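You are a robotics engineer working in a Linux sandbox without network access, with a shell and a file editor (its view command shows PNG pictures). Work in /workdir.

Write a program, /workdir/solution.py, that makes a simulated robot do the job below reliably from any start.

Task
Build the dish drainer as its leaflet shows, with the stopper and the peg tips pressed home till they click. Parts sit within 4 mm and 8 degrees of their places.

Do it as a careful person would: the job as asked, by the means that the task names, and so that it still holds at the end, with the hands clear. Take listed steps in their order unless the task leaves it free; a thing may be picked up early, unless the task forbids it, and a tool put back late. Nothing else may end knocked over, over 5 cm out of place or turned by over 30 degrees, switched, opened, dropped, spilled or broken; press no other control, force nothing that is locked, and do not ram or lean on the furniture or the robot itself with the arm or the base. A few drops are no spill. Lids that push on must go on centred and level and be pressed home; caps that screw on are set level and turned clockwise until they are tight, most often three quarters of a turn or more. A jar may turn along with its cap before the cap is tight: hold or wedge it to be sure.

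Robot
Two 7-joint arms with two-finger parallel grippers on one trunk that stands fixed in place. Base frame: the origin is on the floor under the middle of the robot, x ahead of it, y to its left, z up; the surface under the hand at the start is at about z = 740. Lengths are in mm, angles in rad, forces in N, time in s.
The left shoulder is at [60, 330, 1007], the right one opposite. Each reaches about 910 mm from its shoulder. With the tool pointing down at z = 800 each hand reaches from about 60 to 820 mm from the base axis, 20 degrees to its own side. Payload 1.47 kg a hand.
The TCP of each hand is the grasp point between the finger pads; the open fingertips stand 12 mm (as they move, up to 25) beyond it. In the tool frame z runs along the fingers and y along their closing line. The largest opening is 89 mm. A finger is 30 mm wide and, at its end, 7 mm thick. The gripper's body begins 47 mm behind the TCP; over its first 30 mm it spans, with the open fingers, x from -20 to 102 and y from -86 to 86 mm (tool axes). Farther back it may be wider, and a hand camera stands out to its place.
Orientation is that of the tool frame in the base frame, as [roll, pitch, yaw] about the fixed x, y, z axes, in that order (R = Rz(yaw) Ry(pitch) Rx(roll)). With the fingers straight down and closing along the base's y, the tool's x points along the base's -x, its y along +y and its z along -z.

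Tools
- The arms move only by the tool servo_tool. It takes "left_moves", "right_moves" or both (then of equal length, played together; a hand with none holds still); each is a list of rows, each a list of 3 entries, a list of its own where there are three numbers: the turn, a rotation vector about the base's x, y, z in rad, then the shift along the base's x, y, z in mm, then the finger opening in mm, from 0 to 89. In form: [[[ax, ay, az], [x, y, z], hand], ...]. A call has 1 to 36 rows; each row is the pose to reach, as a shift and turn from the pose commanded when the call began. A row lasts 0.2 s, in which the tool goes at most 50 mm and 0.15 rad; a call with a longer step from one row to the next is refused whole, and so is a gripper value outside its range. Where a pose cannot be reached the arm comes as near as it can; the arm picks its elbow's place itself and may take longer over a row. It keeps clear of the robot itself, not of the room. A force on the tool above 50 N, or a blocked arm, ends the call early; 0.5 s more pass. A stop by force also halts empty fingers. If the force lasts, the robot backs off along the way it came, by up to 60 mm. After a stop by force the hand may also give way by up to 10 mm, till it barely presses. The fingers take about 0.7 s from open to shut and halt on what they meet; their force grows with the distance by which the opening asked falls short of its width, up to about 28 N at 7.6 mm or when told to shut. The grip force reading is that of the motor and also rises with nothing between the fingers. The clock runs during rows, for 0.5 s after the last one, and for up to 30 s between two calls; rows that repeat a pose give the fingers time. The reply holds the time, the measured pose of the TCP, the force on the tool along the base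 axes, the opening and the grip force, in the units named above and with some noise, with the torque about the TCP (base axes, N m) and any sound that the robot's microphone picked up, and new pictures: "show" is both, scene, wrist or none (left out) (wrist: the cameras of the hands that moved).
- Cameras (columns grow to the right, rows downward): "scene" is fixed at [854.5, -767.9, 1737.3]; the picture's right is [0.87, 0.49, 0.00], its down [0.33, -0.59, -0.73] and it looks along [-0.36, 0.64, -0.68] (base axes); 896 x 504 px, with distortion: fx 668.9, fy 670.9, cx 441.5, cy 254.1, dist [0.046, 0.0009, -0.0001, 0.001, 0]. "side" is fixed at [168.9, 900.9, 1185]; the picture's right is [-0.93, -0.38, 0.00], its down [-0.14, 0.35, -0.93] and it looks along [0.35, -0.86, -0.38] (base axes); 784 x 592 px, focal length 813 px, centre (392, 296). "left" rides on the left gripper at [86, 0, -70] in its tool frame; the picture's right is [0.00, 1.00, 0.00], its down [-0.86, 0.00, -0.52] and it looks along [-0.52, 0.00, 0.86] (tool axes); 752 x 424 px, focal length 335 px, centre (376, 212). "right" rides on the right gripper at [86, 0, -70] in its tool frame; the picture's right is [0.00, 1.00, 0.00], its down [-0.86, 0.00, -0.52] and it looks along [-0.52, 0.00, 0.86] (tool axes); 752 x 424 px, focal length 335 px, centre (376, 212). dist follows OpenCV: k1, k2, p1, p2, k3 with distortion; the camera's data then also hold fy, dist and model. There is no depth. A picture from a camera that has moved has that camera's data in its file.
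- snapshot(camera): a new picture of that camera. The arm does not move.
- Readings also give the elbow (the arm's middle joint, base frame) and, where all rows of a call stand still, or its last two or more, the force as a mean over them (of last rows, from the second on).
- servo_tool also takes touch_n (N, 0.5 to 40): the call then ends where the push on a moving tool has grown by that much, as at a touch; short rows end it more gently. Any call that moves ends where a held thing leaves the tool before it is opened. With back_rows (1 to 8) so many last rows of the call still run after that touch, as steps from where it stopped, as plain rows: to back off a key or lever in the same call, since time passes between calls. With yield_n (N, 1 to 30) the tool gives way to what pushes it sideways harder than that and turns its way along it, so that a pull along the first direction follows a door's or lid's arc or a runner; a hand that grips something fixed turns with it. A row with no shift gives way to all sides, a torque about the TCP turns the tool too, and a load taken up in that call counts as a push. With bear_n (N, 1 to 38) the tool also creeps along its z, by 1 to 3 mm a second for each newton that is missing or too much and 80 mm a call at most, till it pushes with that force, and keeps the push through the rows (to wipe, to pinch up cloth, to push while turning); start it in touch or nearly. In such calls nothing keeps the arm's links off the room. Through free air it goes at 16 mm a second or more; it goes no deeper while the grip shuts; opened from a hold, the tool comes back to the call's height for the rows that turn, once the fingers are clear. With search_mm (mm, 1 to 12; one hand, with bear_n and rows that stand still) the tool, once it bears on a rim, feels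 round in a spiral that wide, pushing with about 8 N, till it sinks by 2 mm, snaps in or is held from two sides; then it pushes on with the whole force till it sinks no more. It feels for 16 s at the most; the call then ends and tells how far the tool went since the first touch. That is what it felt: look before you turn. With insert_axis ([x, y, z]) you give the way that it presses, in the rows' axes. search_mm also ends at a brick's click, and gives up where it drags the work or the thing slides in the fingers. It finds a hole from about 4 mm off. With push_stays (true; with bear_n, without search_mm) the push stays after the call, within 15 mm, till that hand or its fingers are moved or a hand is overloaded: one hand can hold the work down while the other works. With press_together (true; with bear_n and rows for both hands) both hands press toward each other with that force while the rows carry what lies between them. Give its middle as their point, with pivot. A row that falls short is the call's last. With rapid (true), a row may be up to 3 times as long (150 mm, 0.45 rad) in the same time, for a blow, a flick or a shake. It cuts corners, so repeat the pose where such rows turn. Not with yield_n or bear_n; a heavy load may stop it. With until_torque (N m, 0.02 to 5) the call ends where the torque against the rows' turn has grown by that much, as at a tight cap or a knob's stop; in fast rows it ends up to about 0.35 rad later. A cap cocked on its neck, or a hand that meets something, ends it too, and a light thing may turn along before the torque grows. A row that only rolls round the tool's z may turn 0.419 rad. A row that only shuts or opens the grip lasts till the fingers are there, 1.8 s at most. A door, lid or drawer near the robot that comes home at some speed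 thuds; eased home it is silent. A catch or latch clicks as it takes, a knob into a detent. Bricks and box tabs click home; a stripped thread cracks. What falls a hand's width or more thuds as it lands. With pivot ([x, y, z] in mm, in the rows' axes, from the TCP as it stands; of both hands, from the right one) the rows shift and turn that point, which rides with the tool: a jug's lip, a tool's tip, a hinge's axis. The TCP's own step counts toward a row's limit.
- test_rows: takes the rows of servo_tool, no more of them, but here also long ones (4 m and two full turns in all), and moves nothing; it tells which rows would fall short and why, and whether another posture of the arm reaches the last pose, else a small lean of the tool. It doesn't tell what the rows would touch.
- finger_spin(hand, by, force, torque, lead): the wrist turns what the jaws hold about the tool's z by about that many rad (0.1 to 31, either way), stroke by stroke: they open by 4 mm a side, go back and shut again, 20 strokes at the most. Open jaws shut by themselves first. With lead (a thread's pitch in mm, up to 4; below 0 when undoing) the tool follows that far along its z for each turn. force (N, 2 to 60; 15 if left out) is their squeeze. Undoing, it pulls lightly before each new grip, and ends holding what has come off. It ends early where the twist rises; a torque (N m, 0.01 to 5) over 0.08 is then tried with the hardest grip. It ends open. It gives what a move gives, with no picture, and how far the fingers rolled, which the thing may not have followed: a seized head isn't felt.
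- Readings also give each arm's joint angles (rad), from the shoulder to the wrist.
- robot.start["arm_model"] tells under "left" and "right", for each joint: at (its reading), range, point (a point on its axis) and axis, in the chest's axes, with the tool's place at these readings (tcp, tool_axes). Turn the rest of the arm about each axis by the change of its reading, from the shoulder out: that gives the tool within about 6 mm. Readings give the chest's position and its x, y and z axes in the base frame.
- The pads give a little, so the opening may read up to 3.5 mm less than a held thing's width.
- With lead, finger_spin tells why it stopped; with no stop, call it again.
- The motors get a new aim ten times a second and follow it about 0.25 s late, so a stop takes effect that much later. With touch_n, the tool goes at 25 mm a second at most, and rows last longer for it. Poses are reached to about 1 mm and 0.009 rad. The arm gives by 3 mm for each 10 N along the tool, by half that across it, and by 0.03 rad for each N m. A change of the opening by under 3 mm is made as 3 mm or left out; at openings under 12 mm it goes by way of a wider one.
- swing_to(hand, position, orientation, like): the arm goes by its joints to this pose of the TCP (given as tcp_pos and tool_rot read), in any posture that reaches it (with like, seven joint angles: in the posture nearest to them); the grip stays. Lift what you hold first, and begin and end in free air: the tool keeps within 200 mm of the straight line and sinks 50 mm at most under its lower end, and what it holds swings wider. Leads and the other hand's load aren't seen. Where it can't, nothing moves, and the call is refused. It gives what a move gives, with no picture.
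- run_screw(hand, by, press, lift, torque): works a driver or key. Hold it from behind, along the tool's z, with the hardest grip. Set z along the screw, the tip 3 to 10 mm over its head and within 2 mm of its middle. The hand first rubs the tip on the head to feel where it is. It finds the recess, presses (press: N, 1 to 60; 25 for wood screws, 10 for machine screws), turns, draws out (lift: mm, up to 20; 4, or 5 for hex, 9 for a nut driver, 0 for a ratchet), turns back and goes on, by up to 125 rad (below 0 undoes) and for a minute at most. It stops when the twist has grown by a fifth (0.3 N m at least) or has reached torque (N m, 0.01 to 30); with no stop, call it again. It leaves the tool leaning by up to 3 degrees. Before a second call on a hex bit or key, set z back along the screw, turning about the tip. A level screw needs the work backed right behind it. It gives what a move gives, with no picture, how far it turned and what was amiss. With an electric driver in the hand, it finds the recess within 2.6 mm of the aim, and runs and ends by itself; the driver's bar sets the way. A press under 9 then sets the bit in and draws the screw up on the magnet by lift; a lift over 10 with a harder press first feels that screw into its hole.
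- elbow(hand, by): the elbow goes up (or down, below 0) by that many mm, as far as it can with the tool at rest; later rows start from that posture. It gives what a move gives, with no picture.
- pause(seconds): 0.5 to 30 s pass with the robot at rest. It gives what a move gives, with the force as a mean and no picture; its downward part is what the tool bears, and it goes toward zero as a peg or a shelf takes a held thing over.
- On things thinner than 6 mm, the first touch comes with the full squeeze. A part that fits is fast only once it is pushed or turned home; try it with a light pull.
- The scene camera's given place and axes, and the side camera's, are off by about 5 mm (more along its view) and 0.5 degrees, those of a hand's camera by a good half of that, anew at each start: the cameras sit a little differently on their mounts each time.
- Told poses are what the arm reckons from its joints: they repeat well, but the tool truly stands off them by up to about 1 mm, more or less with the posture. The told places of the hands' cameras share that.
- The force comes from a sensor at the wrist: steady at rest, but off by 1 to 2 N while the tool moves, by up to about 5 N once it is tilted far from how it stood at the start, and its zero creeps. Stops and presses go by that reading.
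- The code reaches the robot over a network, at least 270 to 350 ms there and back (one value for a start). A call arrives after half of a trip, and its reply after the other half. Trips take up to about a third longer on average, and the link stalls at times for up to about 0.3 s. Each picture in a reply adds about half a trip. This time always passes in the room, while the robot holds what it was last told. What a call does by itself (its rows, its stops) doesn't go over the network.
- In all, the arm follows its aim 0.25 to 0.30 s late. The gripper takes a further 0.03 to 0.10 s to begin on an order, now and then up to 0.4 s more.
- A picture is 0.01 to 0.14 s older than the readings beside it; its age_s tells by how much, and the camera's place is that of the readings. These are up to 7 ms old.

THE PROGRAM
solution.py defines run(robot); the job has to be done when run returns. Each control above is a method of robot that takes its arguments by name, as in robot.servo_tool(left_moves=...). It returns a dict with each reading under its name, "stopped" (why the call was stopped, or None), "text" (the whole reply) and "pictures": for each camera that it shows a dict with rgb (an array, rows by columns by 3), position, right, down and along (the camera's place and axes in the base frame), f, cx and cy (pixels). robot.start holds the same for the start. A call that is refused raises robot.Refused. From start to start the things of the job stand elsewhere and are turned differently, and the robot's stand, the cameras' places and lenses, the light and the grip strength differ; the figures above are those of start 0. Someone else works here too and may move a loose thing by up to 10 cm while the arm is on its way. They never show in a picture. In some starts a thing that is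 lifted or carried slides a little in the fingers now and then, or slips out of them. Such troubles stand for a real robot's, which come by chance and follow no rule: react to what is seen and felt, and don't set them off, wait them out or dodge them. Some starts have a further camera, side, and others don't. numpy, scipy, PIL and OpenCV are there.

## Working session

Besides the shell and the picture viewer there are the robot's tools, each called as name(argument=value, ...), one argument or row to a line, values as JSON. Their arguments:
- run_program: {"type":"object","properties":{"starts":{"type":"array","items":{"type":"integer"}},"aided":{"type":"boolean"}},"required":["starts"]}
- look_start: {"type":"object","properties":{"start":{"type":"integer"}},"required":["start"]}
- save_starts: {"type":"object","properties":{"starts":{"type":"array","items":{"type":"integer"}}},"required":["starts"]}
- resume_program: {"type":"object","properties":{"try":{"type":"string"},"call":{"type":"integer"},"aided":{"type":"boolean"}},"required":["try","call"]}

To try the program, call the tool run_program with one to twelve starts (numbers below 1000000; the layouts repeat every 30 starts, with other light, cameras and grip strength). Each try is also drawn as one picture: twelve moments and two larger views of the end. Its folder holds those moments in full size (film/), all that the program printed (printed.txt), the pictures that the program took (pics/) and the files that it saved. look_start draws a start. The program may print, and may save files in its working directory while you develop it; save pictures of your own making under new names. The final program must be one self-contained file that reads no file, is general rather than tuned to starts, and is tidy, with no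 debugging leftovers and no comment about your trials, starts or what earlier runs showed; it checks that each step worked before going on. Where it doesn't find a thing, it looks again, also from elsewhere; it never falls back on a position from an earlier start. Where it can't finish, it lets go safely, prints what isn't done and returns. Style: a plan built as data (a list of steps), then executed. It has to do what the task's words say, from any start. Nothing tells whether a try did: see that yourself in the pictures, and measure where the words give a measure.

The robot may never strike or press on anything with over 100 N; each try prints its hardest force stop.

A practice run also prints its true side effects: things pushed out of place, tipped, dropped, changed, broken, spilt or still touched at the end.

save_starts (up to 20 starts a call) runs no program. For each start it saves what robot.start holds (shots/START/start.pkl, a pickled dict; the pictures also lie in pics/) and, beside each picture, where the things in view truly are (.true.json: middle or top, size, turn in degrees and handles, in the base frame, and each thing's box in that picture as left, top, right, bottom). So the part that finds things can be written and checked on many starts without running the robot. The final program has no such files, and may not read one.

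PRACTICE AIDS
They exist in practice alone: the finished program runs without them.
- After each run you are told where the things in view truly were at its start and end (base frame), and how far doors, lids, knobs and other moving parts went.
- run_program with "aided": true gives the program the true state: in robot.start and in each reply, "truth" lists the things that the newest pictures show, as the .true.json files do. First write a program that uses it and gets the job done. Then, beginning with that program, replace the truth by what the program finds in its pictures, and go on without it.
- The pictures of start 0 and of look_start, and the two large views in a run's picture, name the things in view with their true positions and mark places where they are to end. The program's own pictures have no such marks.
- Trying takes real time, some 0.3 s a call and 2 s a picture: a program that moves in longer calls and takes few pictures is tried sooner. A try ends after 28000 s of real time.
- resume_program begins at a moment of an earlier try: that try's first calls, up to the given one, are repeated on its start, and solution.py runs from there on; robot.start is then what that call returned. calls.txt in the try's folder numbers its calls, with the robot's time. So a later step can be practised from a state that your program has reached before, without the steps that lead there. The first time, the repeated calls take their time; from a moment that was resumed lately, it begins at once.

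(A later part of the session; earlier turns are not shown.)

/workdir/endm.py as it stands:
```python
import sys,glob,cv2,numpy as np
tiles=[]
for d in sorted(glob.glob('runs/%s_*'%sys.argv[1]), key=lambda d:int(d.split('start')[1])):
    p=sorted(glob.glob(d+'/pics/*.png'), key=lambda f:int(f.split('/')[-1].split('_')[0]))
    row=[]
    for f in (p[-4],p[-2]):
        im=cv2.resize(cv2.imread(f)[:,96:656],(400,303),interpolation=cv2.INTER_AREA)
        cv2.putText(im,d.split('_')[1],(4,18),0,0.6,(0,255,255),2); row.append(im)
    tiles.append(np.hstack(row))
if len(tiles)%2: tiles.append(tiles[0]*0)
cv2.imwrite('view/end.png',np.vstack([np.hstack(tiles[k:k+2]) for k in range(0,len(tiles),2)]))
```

View /workdir/view/end.png

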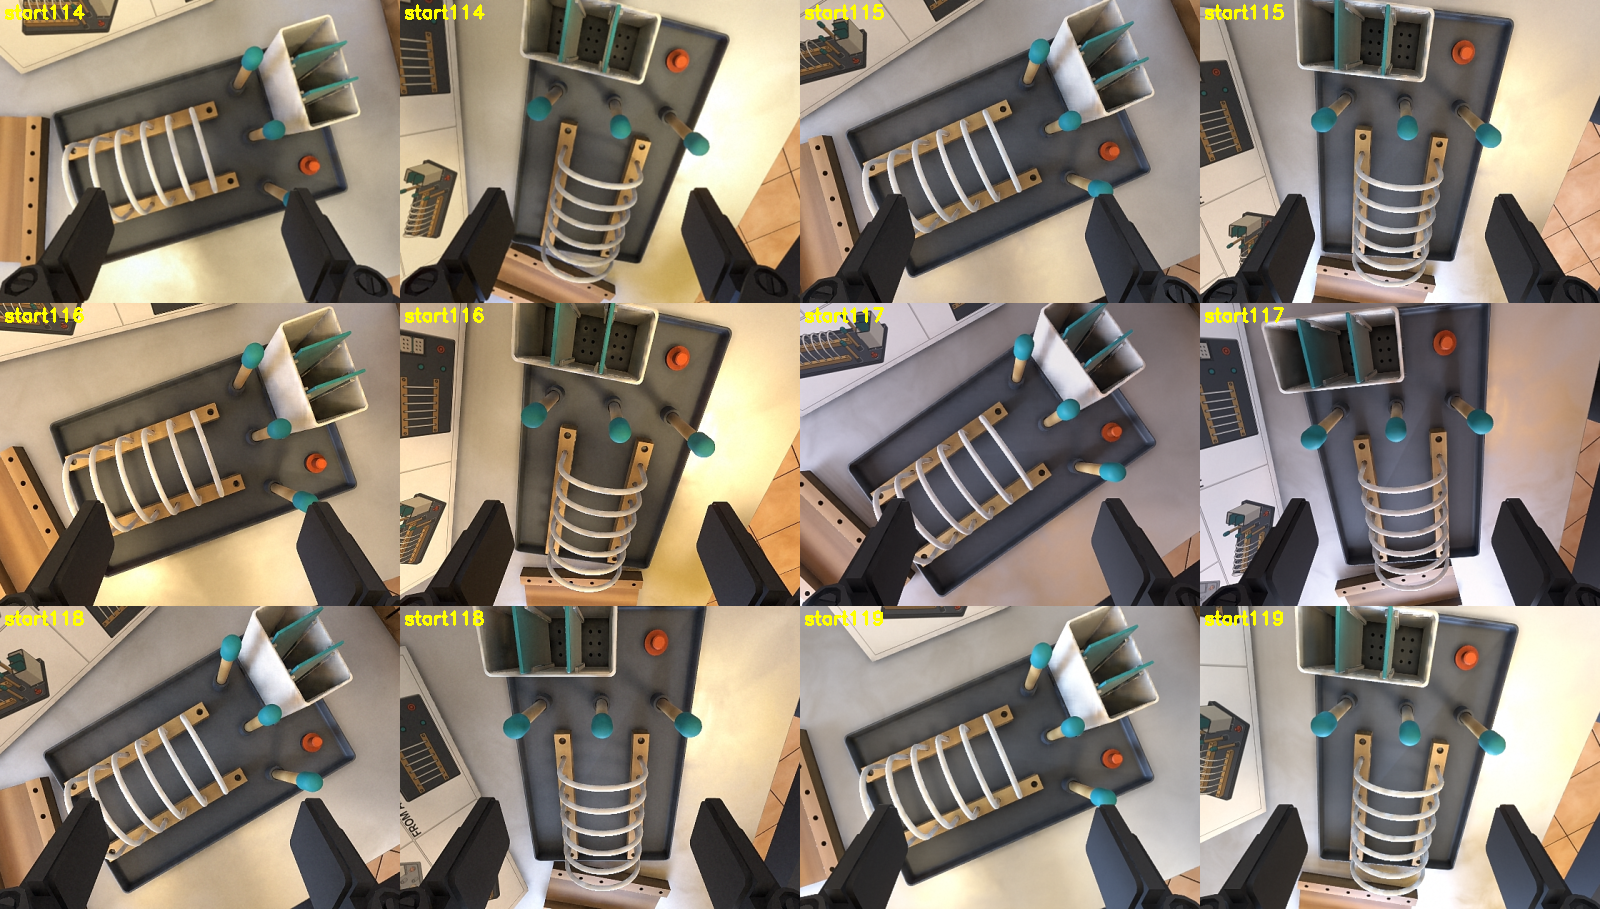

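run_program(
  starts=[120,121,122,123,124,125],
)

```text
start 120: the program ran to its end; ended at 1102 s after 575 calls; force stops 0; side effects: none; picture: runs/058_start120/film.png
truly, at the start (base frame, mm): bamboo rail middle [284.0, 254.0, 750.0], turned -93.0 degrees; bamboo rail middle [275.0, -55.0, 750.0], turned -104.0 degrees; plate hoop middle [405.0, 379.0, 794.0], turned 4.0 degrees; plate hoop middle [441.0, 381.0, 794.0], turned 4.0 degrees; plate hoop middle [477.0, 384.0, 794.0], turned 4.0 degrees; plate hoop middle [513.0, 386.0, 794.0], turned 4.0 degrees; plate hoop middle [549.0, 389.0, 794.0], turned 4.0 degrees; plate hoop middle [585.0, 392.0, 794.0], turned 4.0 degrees; glass peg middle [485.0, -259.0, 801.0], turned 93.0 degrees; glass peg middle [440.0, -262.0, 801.0], turned 93.0 degrees; glass peg middle [395.0, -264.0, 801.0], turned 93.0 degrees; cream cutlery holder middle [502.0, -124.0, 790.0], turned -109.0 degrees; divider middle [529.0, -257.0, 800.0], turned -87.0 degrees; divider middle [574.0, -255.0, 800.0], turned -87.0 degrees; peg tip middle [358.0, -327.0, 750.0], turned -158.0 degrees; peg tip middle [359.0, -154.0, 750.0], turned -176.0 degrees
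truly, at the end (base frame, mm): bamboo rail middle [402.0, 183.0, 755.0], turned -90.0 degrees; bamboo rail middle [502.0, 182.0, 755.0], turned -90.0 degrees; plate hoop middle [453.0, 255.0, 795.0], turned -90.0 degrees; plate hoop middle [452.0, 226.0, 795.0], turned -90.0 degrees; plate hoop middle [452.0, 196.0, 795.0], turned -90.0 degrees; plate hoop middle [452.0, 168.0, 795.0], turned -90.0 degrees; plate hoop middle [452.0, 139.0, 795.0], turned -90.0 degrees; plate hoop middle [451.0, 110.0, 795.0], turned -90.0 degrees; glass peg middle [380.0, 40.0, 802.0], turned 138.0 degrees; glass peg middle [452.0, 40.0, 802.0], turned 163.0 degrees; glass peg middle [523.0, 40.0, 802.0], turned 155.0 degrees; cream cutlery holder middle [495.0, -25.0, 795.0], turned -90.0 degrees; divider middle [513.0, -24.0, 805.0], turned -90.0 degrees; divider middle [477.0, -26.0, 805.0], turned -90.0 degrees; peg tip middle [523.0, 40.0, 858.0], turned 178.0 degrees; peg tip middle [452.0, 40.0, 858.0], turned 166.0 degrees
stopper in the drain
rail 1 on its pins
rail 2 on its pins
hoop 1 in the rails
hoop 2 in the rails
hoop 3 in the rails
hoop 4 in the rails
hoop 5 in the rails
hoop 6 in the rails
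cutlery holder in its seat
divider 1 in the holder
divider 2 in the holder
peg 1 in its socket
peg 2 in its socket
peg 3 in its socket
tip 1 on its peg
tip 2 on its peg
tip 3 on its peg
The dish drainer is built.

start 121: the program ran to its end; ended at 1203 s after 619 calls; force stops 0; side effects: none; picture: runs/058_start121/film.png
truly, at the start (base frame, mm): bamboo rail middle [334.0, 241.0, 750.0], turned -107.0 degrees; bamboo rail middle [316.0, -30.0, 750.0], turned -95.0 degrees; plate hoop middle [446.0, 374.0, 794.0], turned -9.0 degrees; plate hoop middle [482.0, 368.0, 794.0], turned -9.0 degrees; plate hoop middle [517.0, 362.0, 794.0], turned -9.0 degrees; plate hoop middle [553.0, 356.0, 794.0], turned -9.0 degrees; plate hoop middle [588.0, 351.0, 794.0], turned -9.0 degrees; plate hoop middle [624.0, 345.0, 794.0], turned -9.0 degrees; glass peg middle [531.0, -304.0, 801.0], turned 87.0 degrees; glass peg middle [486.0, -301.0, 801.0], turned 87.0 degrees; glass peg middle [441.0, -299.0, 801.0], turned 87.0 degrees; cream cutlery holder middle [584.0, -199.0, 790.0], turned 91.0 degrees; divider middle [575.0, -306.0, 800.0], turned -93.0 degrees; divider middle [619.0, -309.0, 800.0], turned -93.0 degrees; peg tip middle [319.0, -197.0, 750.0], turned 26.0 degrees; peg tip middle [286.0, -350.0, 750.0], turned -61.0 degrees
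truly, at the end (base frame, mm): bamboo rail middle [452.0, 132.0, 755.0], turned -90.0 degrees; bamboo rail middle [552.0, 132.0, 755.0], turned -90.0 degrees; plate hoop middle [501.0, 205.0, 795.0], turned -90.0 degrees; plate hoop middle [502.0, 175.0, 795.0], turned -90.0 degrees; plate hoop middle [502.0, 147.0, 795.0], turned -90.0 degrees; plate hoop middle [501.0, 118.0, 795.0], turned -90.0 degrees; plate hoop middle [501.0, 89.0, 795.0], turned -90.0 degrees; plate hoop middle [501.0, 60.0, 795.0], turned -90.0 degrees; glass peg middle [430.0, -10.0, 802.0], turned 140.0 degrees; glass peg middle [502.0, -10.0, 802.0], turned 153.0 degrees; glass peg middle [574.0, -9.0, 802.0], turned 135.0 degrees; cream cutlery holder middle [545.0, -76.0, 795.0], turned 90.0 degrees; divider middle [563.0, -76.0, 805.0], turned -90.0 degrees; divider middle [527.0, -76.0, 805.0], turned -90.0 degrees; peg tip middle [502.0, -10.0, 858.0], turned 0.0 degrees; peg tip middle [574.0, -9.0, 858.0], turned 14.0 degrees
stopper in the drain
rail 1 on its pins
rail 2 on its pins
hoop 1 in the rails
hoop 2 in the rails
hoop 3 in the rails
hoop 4 in the rails
hoop 5 in the rails
hoop 6 in the rails
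cutlery holder in its seat
divider 1 in the holder
divider 2 in the holder
peg 1 in its socket
peg 2 in its socket
peg 3 in its socket
tip 1 on its peg
tip 2 on its peg
tip 3 on its peg
The dish drainer is built.

start 122: the program ran to its end; ended at 1047 s after 547 calls; force stops 0; side effects: none; picture: runs/058_start122/film.png
truly, at the start (base frame, mm): bamboo rail middle [323.0, 164.0, 750.0], turned -78.0 degrees; bamboo rail middle [357.0, -245.0, 750.0], turned -179.0 degrees; plate hoop middle [453.0, 264.0, 794.0], turned -8.0 degrees; plate hoop middle [489.0, 259.0, 794.0], turned -8.0 degrees; plate hoop middle [525.0, 254.0, 794.0], turned -8.0 degrees; plate hoop middle [560.0, 249.0, 794.0], turned -8.0 degrees; plate hoop middle [596.0, 244.0, 794.0], turned -8.0 degrees; plate hoop middle [632.0, 239.0, 794.0], turned -8.0 degrees; glass peg middle [510.0, -365.0, 801.0], turned 89.0 degrees; glass peg middle [465.0, -364.0, 801.0], turned 89.0 degrees; glass peg middle [420.0, -363.0, 801.0], turned 89.0 degrees; cream cutlery holder middle [600.0, -275.0, 790.0], turned -88.0 degrees; divider middle [554.0, -366.0, 800.0], turned -91.0 degrees; divider middle [599.0, -368.0, 800.0], turned -91.0 degrees; peg tip middle [316.0, -167.0, 750.0], turned -88.0 degrees; peg tip middle [345.0, -413.0, 750.0], turned -132.0 degrees
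truly, at the end (base frame, mm): bamboo rail middle [552.0, 32.0, 755.0], turned -90.0 degrees; bamboo rail middle [452.0, 33.0, 755.0], turned -90.0 degrees; plate hoop middle [502.0, 105.0, 795.0], turned 90.0 degrees; plate hoop middle [501.0, 76.0, 795.0], turned 90.0 degrees; plate hoop middle [502.0, 46.0, 795.0], turned 90.0 degrees; plate hoop middle [501.0, 18.0, 795.0], turned 90.0 degrees; plate hoop middle [501.0, -11.0, 795.0], turned 90.0 degrees; plate hoop middle [501.0, -40.0, 795.0], turned 89.0 degrees; glass peg middle [430.0, -110.0, 802.0], turned 120.0 degrees; glass peg middle [503.0, -110.0, 802.0], turned 147.0 degrees; glass peg middle [574.0, -110.0, 802.0], turned 153.0 degrees; cream cutlery holder middle [545.0, -175.0, 795.0], turned -90.0 degrees; divider middle [564.0, -175.0, 805.0], turned 90.0 degrees; divider middle [528.0, -176.0, 805.0], turned 90.0 degrees; peg tip middle [574.0, -110.0, 858.0], turned -130.0 degrees; peg tip middle [503.0, -110.0, 858.0], turned -120.0 degrees
stopper in the drain
rail 1 on its pins
rail 2 on its pins
hoop 1 in the rails
hoop 2 in the rails
hoop 3 in the rails
hoop 4 in the rails
hoop 5 in the rails
hoop 6 in the rails
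cutlery holder in its seat
divider 1 in the holder
divider 2 in the holder
peg 1 in its socket
peg 2 in its socket
peg 3 in its socket
tip 1 on its peg
tip 2 on its peg
tip 3 on its peg
The dish drainer is built.

start 123: the program ran to its end; ended at 1349 s after 708 calls; force stops 0; side effects: none; picture: runs/058_start123/film.png
truly, at the start (base frame, mm): bamboo rail middle [358.0, 226.0, 750.0], turned -86.0 degrees; bamboo rail middle [301.0, -114.0, 750.0], turned -96.0 degrees; plate hoop middle [417.0, 323.0, 794.0], turned -1.0 degrees; plate hoop middle [453.0, 323.0, 794.0], turned -1.0 degrees; plate hoop middle [489.0, 322.0, 794.0], turned -1.0 degrees; plate hoop middle [525.0, 322.0, 794.0], turned -1.0 degrees; plate hoop middle [561.0, 321.0, 794.0], turned -1.0 degrees; plate hoop middle [597.0, 321.0, 794.0], turned -1.0 degrees; glass peg middle [428.0, -337.0, 801.0], turned 93.0 degrees; glass peg middle [383.0, -339.0, 801.0], turned 93.0 degrees; glass peg middle [338.0, -341.0, 801.0], turned 93.0 degrees; cream cutlery holder middle [600.0, -214.0, 790.0], turned -86.0 degrees; divider middle [472.0, -335.0, 800.0], turned -87.0 degrees; divider middle [517.0, -333.0, 800.0], turned -87.0 degrees; peg tip middle [321.0, 62.0, 750.0], turned 133.0 degrees; peg tip middle [375.0, -434.0, 750.0], turned -83.0 degrees
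truly, at the end (base frame, mm): bamboo rail middle [452.0, 82.0, 755.0], turned -90.0 degrees; bamboo rail middle [552.0, 82.0, 755.0], turned -90.0 degrees; plate hoop middle [501.0, 155.0, 795.0], turned 90.0 degrees; plate hoop middle [501.0, 125.0, 795.0], turned 90.0 degrees; plate hoop middle [503.0, 97.0, 795.0], turned 90.0 degrees; plate hoop middle [502.0, 68.0, 795.0], turned 90.0 degrees; plate hoop middle [501.0, 39.0, 795.0], turned 90.0 degrees; plate hoop middle [503.0, 9.0, 795.0], turned 90.0 degrees; glass peg middle [430.0, -60.0, 802.0], turned 121.0 degrees; glass peg middle [503.0, -60.0, 802.0], turned 154.0 degrees; glass peg middle [574.0, -60.0, 802.0], turned 150.0 degrees; cream cutlery holder middle [545.0, -126.0, 795.0], turned -91.0 degrees; divider middle [563.0, -127.0, 805.0], turned 89.0 degrees; divider middle [526.0, -126.0, 805.0], turned 89.0 degrees; peg tip middle [574.0, -60.0, 858.0], turned 72.0 degrees; peg tip middle [503.0, -60.0, 858.0], turned -62.0 degrees
stopper in the drain
rail 1 on its pins
rail 2 on its pins
hoop 1 in the rails
hoop 2 in the rails
hoop 3 in the rails
hoop 4 in the rails
hoop 5 in the rails
hoop 6 in the rails
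cutlery holder in its seat
divider 1 in the holder
divider 2 in the holder
peg 1 in its socket
peg 2 in its socket
peg 3 in its socket
tip 1 on its peg
tip 2 on its peg
tip 3 on its peg
The dish drainer is built.

start 124: the program ran to its end; ended at 1719 s after 828 calls; force stops 0; side effects: none; picture: runs/058_start124/film.png
truly, at the start (base frame, mm): bamboo rail middle [462.0, 273.0, 750.0], turned -76.0 degrees; bamboo rail middle [493.0, -40.0, 750.0], turned 81.0 degrees; plate hoop middle [577.0, 331.0, 794.0], turned 7.0 degrees; plate hoop middle [613.0, 336.0, 794.0], turned 7.0 degrees; plate hoop middle [649.0, 341.0, 794.0], turned 7.0 degrees; plate hoop middle [684.0, 345.0, 794.0], turned 7.0 degrees; plate hoop middle [720.0, 350.0, 794.0], turned 7.0 degrees; plate hoop middle [756.0, 354.0, 794.0], turned 7.0 degrees; glass peg middle [655.0, -301.0, 801.0], turned 99.0 degrees; glass peg middle [611.0, -308.0, 801.0], turned 99.0 degrees; glass peg middle [567.0, -315.0, 801.0], turned 99.0 degrees; cream cutlery holder middle [677.0, -193.0, 790.0], turned -88.0 degrees; divider middle [699.0, -294.0, 800.0], turned -81.0 degrees; divider middle [743.0, -287.0, 800.0], turned -81.0 degrees; peg tip middle [425.0, -266.0, 750.0], turned -171.0 degrees; peg tip middle [849.0, -256.0, 750.0], turned -23.0 degrees
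truly, at the end (base frame, mm): bamboo rail middle [702.0, 132.0, 755.0], turned 90.0 degrees; bamboo rail middle [602.0, 132.0, 755.0], turned 90.0 degrees; plate hoop middle [652.0, 205.0, 795.0], turned 90.0 degrees; plate hoop middle [651.0, 176.0, 795.0], turned 90.0 degrees; plate hoop middle [652.0, 146.0, 795.0], turned 90.0 degrees; plate hoop middle [652.0, 117.0, 795.0], turned 90.0 degrees; plate hoop middle [652.0, 89.0, 795.0], turned 90.0 degrees; plate hoop middle [653.0, 60.0, 795.0], turned 90.0 degrees; glass peg middle [580.0, -10.0, 802.0], turned 116.0 degrees; glass peg middle [652.0, -10.0, 802.0], turned 154.0 degrees; glass peg middle [724.0, -10.0, 802.0], turned 74.0 degrees; cream cutlery holder middle [695.0, -76.0, 795.0], turned -90.0 degrees; divider middle [713.0, -76.0, 805.0], turned -90.0 degrees; divider middle [677.0, -76.0, 805.0], turned -90.0 degrees; peg tip middle [724.0, -10.0, 858.0], turned -114.0 degrees; peg tip middle [580.0, -10.0, 858.0], turned -14.0 degrees
stopper in the drain
  Setback: the move was stopped in row 4 (right hand): the held thing left the tool; the commanded pose is now the measured one.
stopper in the drain
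rail 1 on its pins
  Setback: the lift was stopped in row 9 (left hand): the held thing left the tool; the commanded pose is now the measured one.
rail 1 on its pins
  Setback: the move was stopped in row 15 (left hand): the held thing left the tool; the commanded pose is now the measured one.
rail 1 on its pins
rail 2 on its pins
hoop 1 in the rails
hoop 2 in the rails
hoop 3 in the rails
hoop 4 in the rails
hoop 5 in the rails
hoop 6 in the rails
cutlery holder in its seat
divider 1 in the holder
divider 2 in the holder
peg 1 in its socket
peg 2 in its socket
peg 3 in its socket
tip 1 on its peg
tip 2 on its peg
tip 3 on its peg
The dish drainer is built.

start 125: the program ran to its end; ended at 1094 s after 562 calls; force stops 0; side effects: none; picture: runs/058_start125/film.png
truly, at the start (base frame, mm): bamboo rail middle [477.0, 269.0, 750.0], turned -101.0 degrees; bamboo rail middle [514.0, -111.0, 750.0], turned -90.0 degrees; plate hoop middle [595.0, 337.0, 794.0], turned -3.0 degrees; plate hoop middle [631.0, 335.0, 794.0], turned -3.0 degrees; plate hoop middle [667.0, 333.0, 794.0], turned -3.0 degrees; plate hoop middle [703.0, 331.0, 794.0], turned -3.0 degrees; plate hoop middle [739.0, 329.0, 794.0], turned -3.0 degrees; plate hoop middle [775.0, 326.0, 794.0], turned -3.0 degrees; glass peg middle [630.0, -282.0, 801.0], turned 85.0 degrees; glass peg middle [585.0, -279.0, 801.0], turned 85.0 degrees; glass peg middle [541.0, -275.0, 801.0], turned 85.0 degrees; cream cutlery holder middle [694.0, -192.0, 790.0], turned -93.0 degrees; divider middle [674.0, -286.0, 800.0], turned -95.0 degrees; divider middle [719.0, -290.0, 800.0], turned -95.0 degrees; peg tip middle [822.0, -224.0, 750.0], turned -57.0 degrees; peg tip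 middle [437.0, 88.0, 750.0], turned 7.0 degrees
truly, at the end (base frame, mm): bamboo rail middle [702.0, 132.0, 755.0], turned 90.0 degrees; bamboo rail middle [602.0, 132.0, 755.0], turned -90.0 degrees; plate hoop middle [652.0, 204.0, 795.0], turned -90.0 degrees; plate hoop middle [652.0, 176.0, 795.0], turned -90.0 degrees; plate hoop middle [652.0, 147.0, 795.0], turned -90.0 degrees; plate hoop middle [652.0, 118.0, 795.0], turned -90.0 degrees; plate hoop middle [652.0, 89.0, 795.0], turned 90.0 degrees; plate hoop middle [653.0, 60.0, 795.0], turned -90.0 degrees; glass peg middle [580.0, -10.0, 802.0], turned 107.0 degrees; glass peg middle [652.0, -10.0, 802.0], turned 132.0 degrees; glass peg middle [724.0, -10.0, 802.0], turned 121.0 degrees; cream cutlery holder middle [695.0, -75.0, 795.0], turned -90.0 degrees; divider middle [713.0, -76.0, 805.0], turned -90.0 degrees; divider middle [678.0, -76.0, 805.0], turned -90.0 degrees; peg tip middle [580.0, -10.0, 858.0], turned -55.0 degrees; peg tip middle [652.0, -10.0, 858.0], turned 33.0 degrees
stopper in the drain
rail 1 on its pins
rail 2 on its pins
hoop 1 in the rails
hoop 2 in the rails
hoop 3 in the rails
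hoop 4 in the rails
hoop 5 in the rails
hoop 6 in the rails
cutlery holder in its seat
divider 1 in the holder
divider 2 in the holder
peg 1 in its socket
peg 2 in its socket
peg 3 in its socket
tip 1 on its peg
tip 2 on its peg
tip 3 on its peg
The dish drainer is built.
```

```bash
cd /workdir && python3 endm.py 058 && cmp solution.py final_v5.py && echo same; ls runs/058_start124 runs/058_start124/film; for d in runs/057_* runs/058_*; do echo $d $(grep -ci "click" $d/calls.txt) $(grep -ci "thud" $d/calls.txt); done; head -c 1200 runs/058_start124/calls.txt
```

```text
same
runs/058_start124:
calls.txt
film
film.png
pics
printed.txt
solution.py

runs/058_start124/film:
00_0s.png
01_39s.png
02_99s.png
03_176s.png
04_246s.png
05_397s.png
06_554s.png
07_905s.png
08_1065s.png
09_1256s.png
10_1546s.png
11_1719s.png
runs/057_start114 0 0
runs/057_start115 0 0
runs/057_start116 0 0
runs/057_start117 0 0
runs/057_start118 0 0
runs/057_start119 0 0
runs/058_start120 0 0
runs/058_start121 0 0
runs/058_start122 0 0
runs/058_start123 0 0
runs/058_start124 0 0
runs/058_start125 0 0
1 5.2 s servo_tool
2 10.5 s servo_tool
3 11.9 s swing_to
4 18.4 s servo_tool
5 19.6 s swing_to
6 20.0 s test_rows
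7 23.8 s servo_tool
8 24.2 s snapshot
9 24.7 s test_rows
10 27.4 s servo_tool
11 27.8 s snapshot
12 28.3 s test_rows
13 30.8 s servo_tool
14 31.2 s snapshot
15 31.7 s test_rows
16 34.2 s servo_tool
17 34.6 s snapshot
18 39.5 s servo_tool
19 40.6 s swing_to
20 41.0 s test_rows
21 44.9 s servo_tool
22 45.2 s snapshot
23 45.8 s test_rows
24 48.5 s servo_tool
25 48.8 s snapshot
26 49.3 s test_rows
27 51.8 s servo_tool
28 52.2 s snapshot
29 52.7 s test_rows
30 55.4 s servo_tool
31 55.8 s snapshot
32 62.9 s servo_tool
33 64.2 s servo_tool
34 65.3 s swing_to
35 65.7 s test_rows
36 70.0 s servo_tool
37 74.3 s servo_tool
38 76.1 s servo_tool
39 76.4 s snapshot
40 76.9 s test_rows
41 78.2 s servo_tool
42 82.8 s servo_tool
43 83.1 s snapshot
44 83.7 s test_rows
45 90.5 s servo_tool
46 91.8 s servo_tool
47 92.1 s snapshot
48 92.7 s test_rows
49 98.8 s servo_tool
50 100.0 s servo_tool
51 100.4 s snapshot
52 102.2 s servo_tool
53 107.6 s servo_tool
54 110.0 s swing_to
55 110.4 s test_rows
56 117.5 s servo_tool
57 119.2 s servo_tool
58 119.6 s snapshot
59 120.2 s test_rows
60 121.5 s 
```

View /workdir/view/end.png

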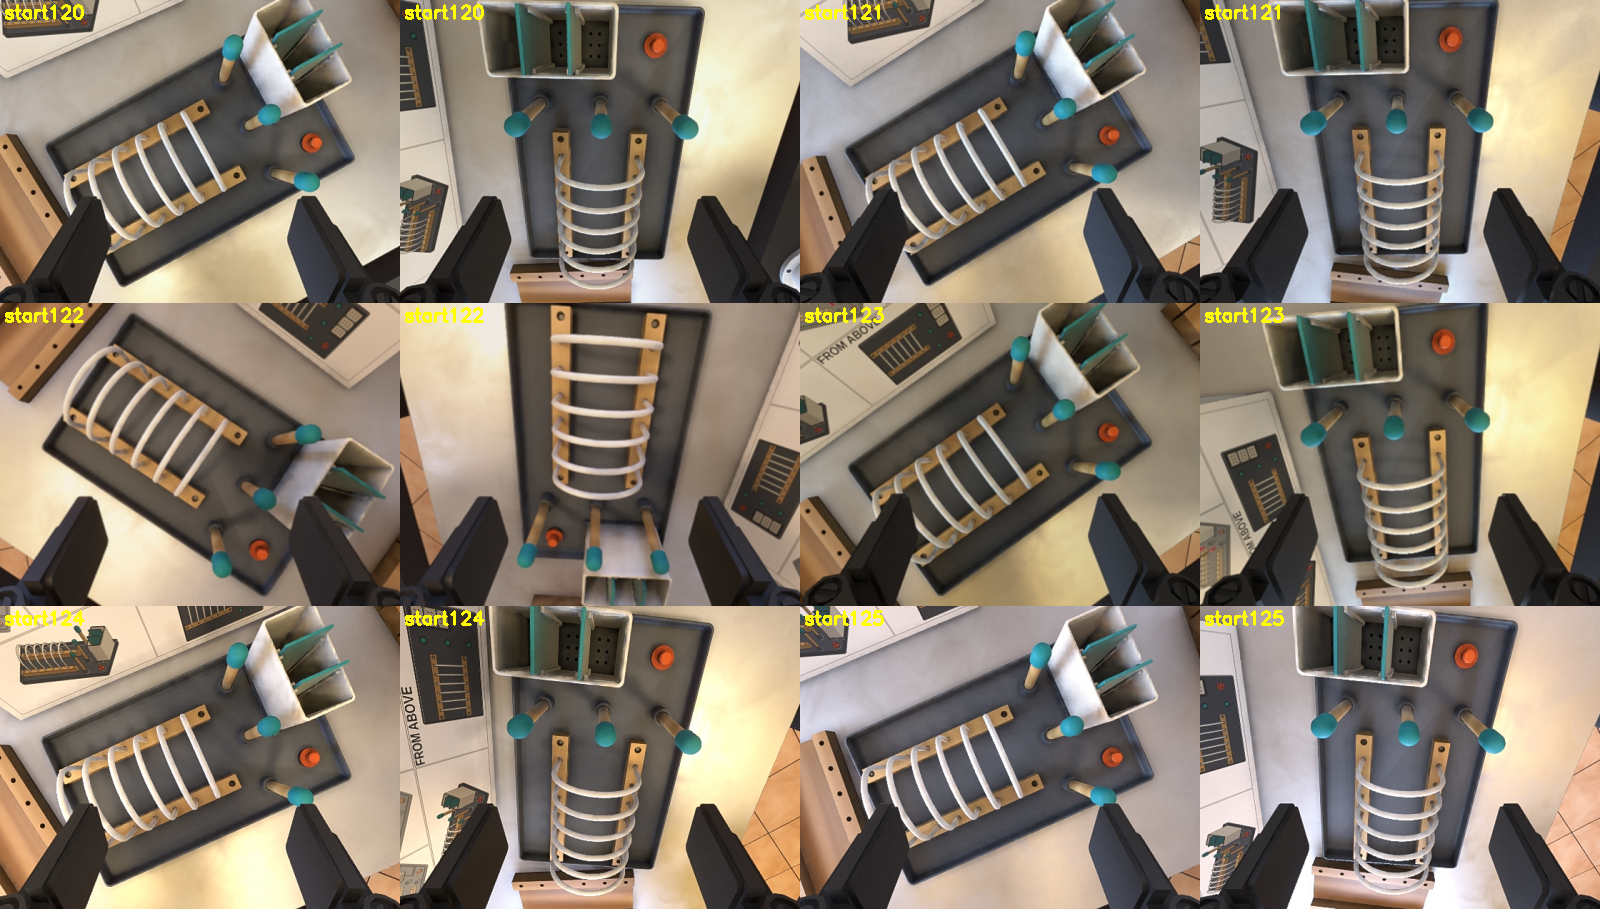

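```bash
cd /workdir && grep -n -i "click" solution.py; echo ---; grep -n -i "open(\|imwrite\|\.save(\|pickle\|truth\|np\.load\|start [0-9]\|trial\|earlier run\|debug\|TODO" solution.py; echo ---; grep -n "^import\|^from" solution.py; echo ---; grep -n "#" solution.py | head -40; echo ---; sed -n '2235,2295p' solution.py; python3 -m pyflakes solution.py 2>&1 | head
```

```text
1176:    clicks: bool = False
1179:STOPPER_STEP = Step("stopper in the drain", STOPPER, upright(*DRAIN, 5.5), 4.7, press=30, clicks=True)
1189:TIP_STEPS = tuple(Step(f"tip {k + 1} on its peg", TIP, peg.place @ shift(z=102), 13, (peg,), press=30, clicks=True)
1850:        """Whether a part is at its place. One that has to click is there only once it has clicked."""
1854:        return near and (step in self.pressed_home or not step.clicks)
2195:            return step.clicks and "snap" in hand.heard
2197:            if "snap" in hand.heard if step.clicks else abs(self.height()) < 2.5:
2200:            if step.clicks and abs(self.height()) > 6:
2202:        return "snap" in hand.heard if step.clicks else self.height() < 0.3 * step.entry
2214:                depth = 2.0 if self.step.clicks else 3.5
2257:        if step.clicks:
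---
---
8:import copy
9:import math
10:from contextlib import suppress
11:from dataclasses import dataclass, field, replace
12:from functools import cached_property
13:from itertools import islice, permutations, product
15:import cv2
16:import numpy as np
17:from scipy import fft, ndimage
18:from scipy.spatial import KDTree
19:from scipy.spatial.transform import Rotation
---
25:# ---------------------------------------------------------------- geometry
180:# ---------------------------------------------------------------- the hand's shape
217:# ---------------------------------------------------------------- the things
576:# ---------------------------------------------------------------- vision
947:# ---------------------------------------------------------------- the hands
1165:# ---------------------------------------------------------------- the plan
1195:# ---------------------------------------------------------------- what stands where, and the ways between
1401:# ---------------------------------------------------------------- which hand takes a part, and how
1653:# ---------------------------------------------------------------- the job
1655:OVERVIEWS = (400, 370, 400, 31), (400, 150, 400, 31), (700, 130, 430, 51), (700, 340, 430, 51)  # x, y, distance, tilt
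---
            self.job.robot.pause(seconds=1.5)
        self.release()
        self.thing.attach(self.job.tray)
        self.thing.T = self.job.goal(self.step)
        return self.room.refresh(self.thing, [self.hand.look()], doubt(0.7, 1.5, 1, 1))

    def straighten(self, at):
        """Take hold of a hoop that leans in the play of its holes, and bring it upright at this pose of the tool."""
        hand, leaning = self.hand, shift(*90 * (self.thing.T[:3, 2] - UP)) @ at
        hand.move(raised(leaning, 30))
        self.at_part = True
        if hand.feel(leaning, 3) and hand.feel(at, 3, step=1):
            hand.grip(0)

    def let_go(self):
        """Leave the part at its place, and check that it stays there."""
        job, step, thing, at_top = self.job, self.step, self.thing, raised(self.hand.aim, 12)
        seen = self.stand_back()
        for _ in range(3):
            if self.kind is HOOP and self.grasp.usual and 1.4 * DEG < lean_of(thing.T) < 7 * DEG:
                self.straighten(at_top)
                seen = self.stand_back()
        if step.clicks:
            thing.T = job.goal(step)
            if seen.disproves(self.kind, 2):
                job.check_tray()
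        elif seen.disproves(self.kind, 1.4) or not job.is_home(step, thing):
            raise Trouble(f"the {self.kind.name} is not seen at its place")

    def leave(self):
        """Let go safely. A part that is still held is set down, on its berth if possible."""
        hand, thing = self.hand, self.thing
        if thing.host is hand:
            hand.grip(hand.asked)
            if self.holds():
                hand.feel(hand.within_reach(raised(hand.aim, max(0, self.step.entry + 25 - self.height()))), 15)
                if self.berth is not None:
                    self.job.try_travel(hand, raised(self.berth @ inverse(thing.local), self.lift), 0)
                hand.feel(raised(hand.aim, TABLE_Z - 2 - lowest(self.kind.solids, thing.T)), 4)
        if self.at_part:
            self.release()


def run(robot):
    job = Job(robot)
    try:
        job.survey()
        for _ in range(2):
            for step in PLAN:
                if not job.carry_out(step):
                    break
            job.audit()
            if len(job.placed) == len(PLAN):
                break
    except (Trouble, robot.Refused, ValueError) as trouble:
        print(f"Stopped: {trouble}.")
    for hand in job.hands:
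        with suppress(Trouble, robot.Refused):
            job.park(hand)
    undone = [step.words for step in PLAN if step not in job.placed]
    print(f"Not done: {'; '.join(undone)}." if undone else "The dish drainer is built.")
python3.13: No module named pyflakes
```

View /workdir/runs/058_start124/film.png

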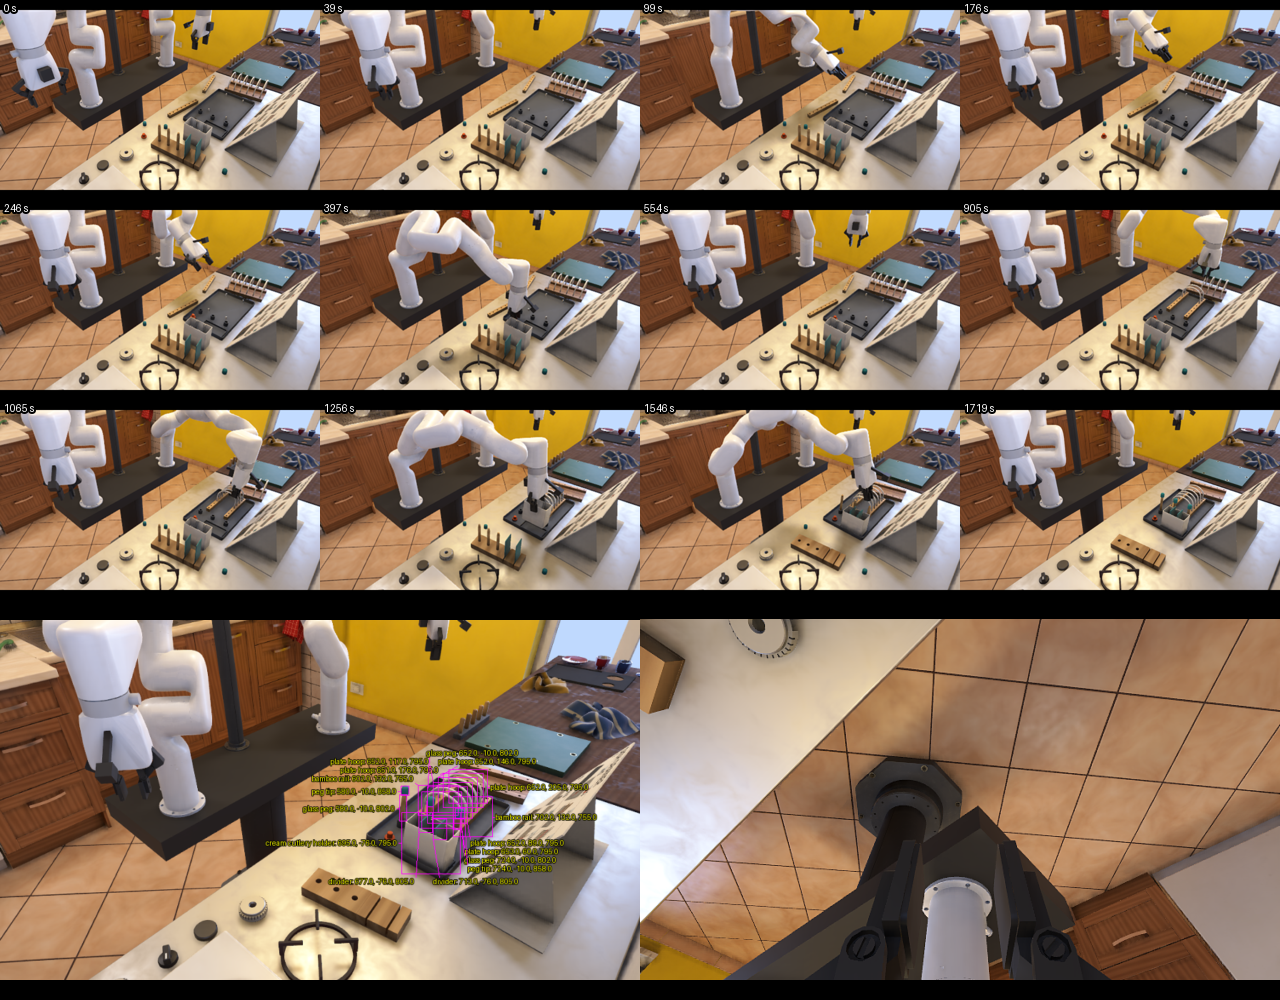

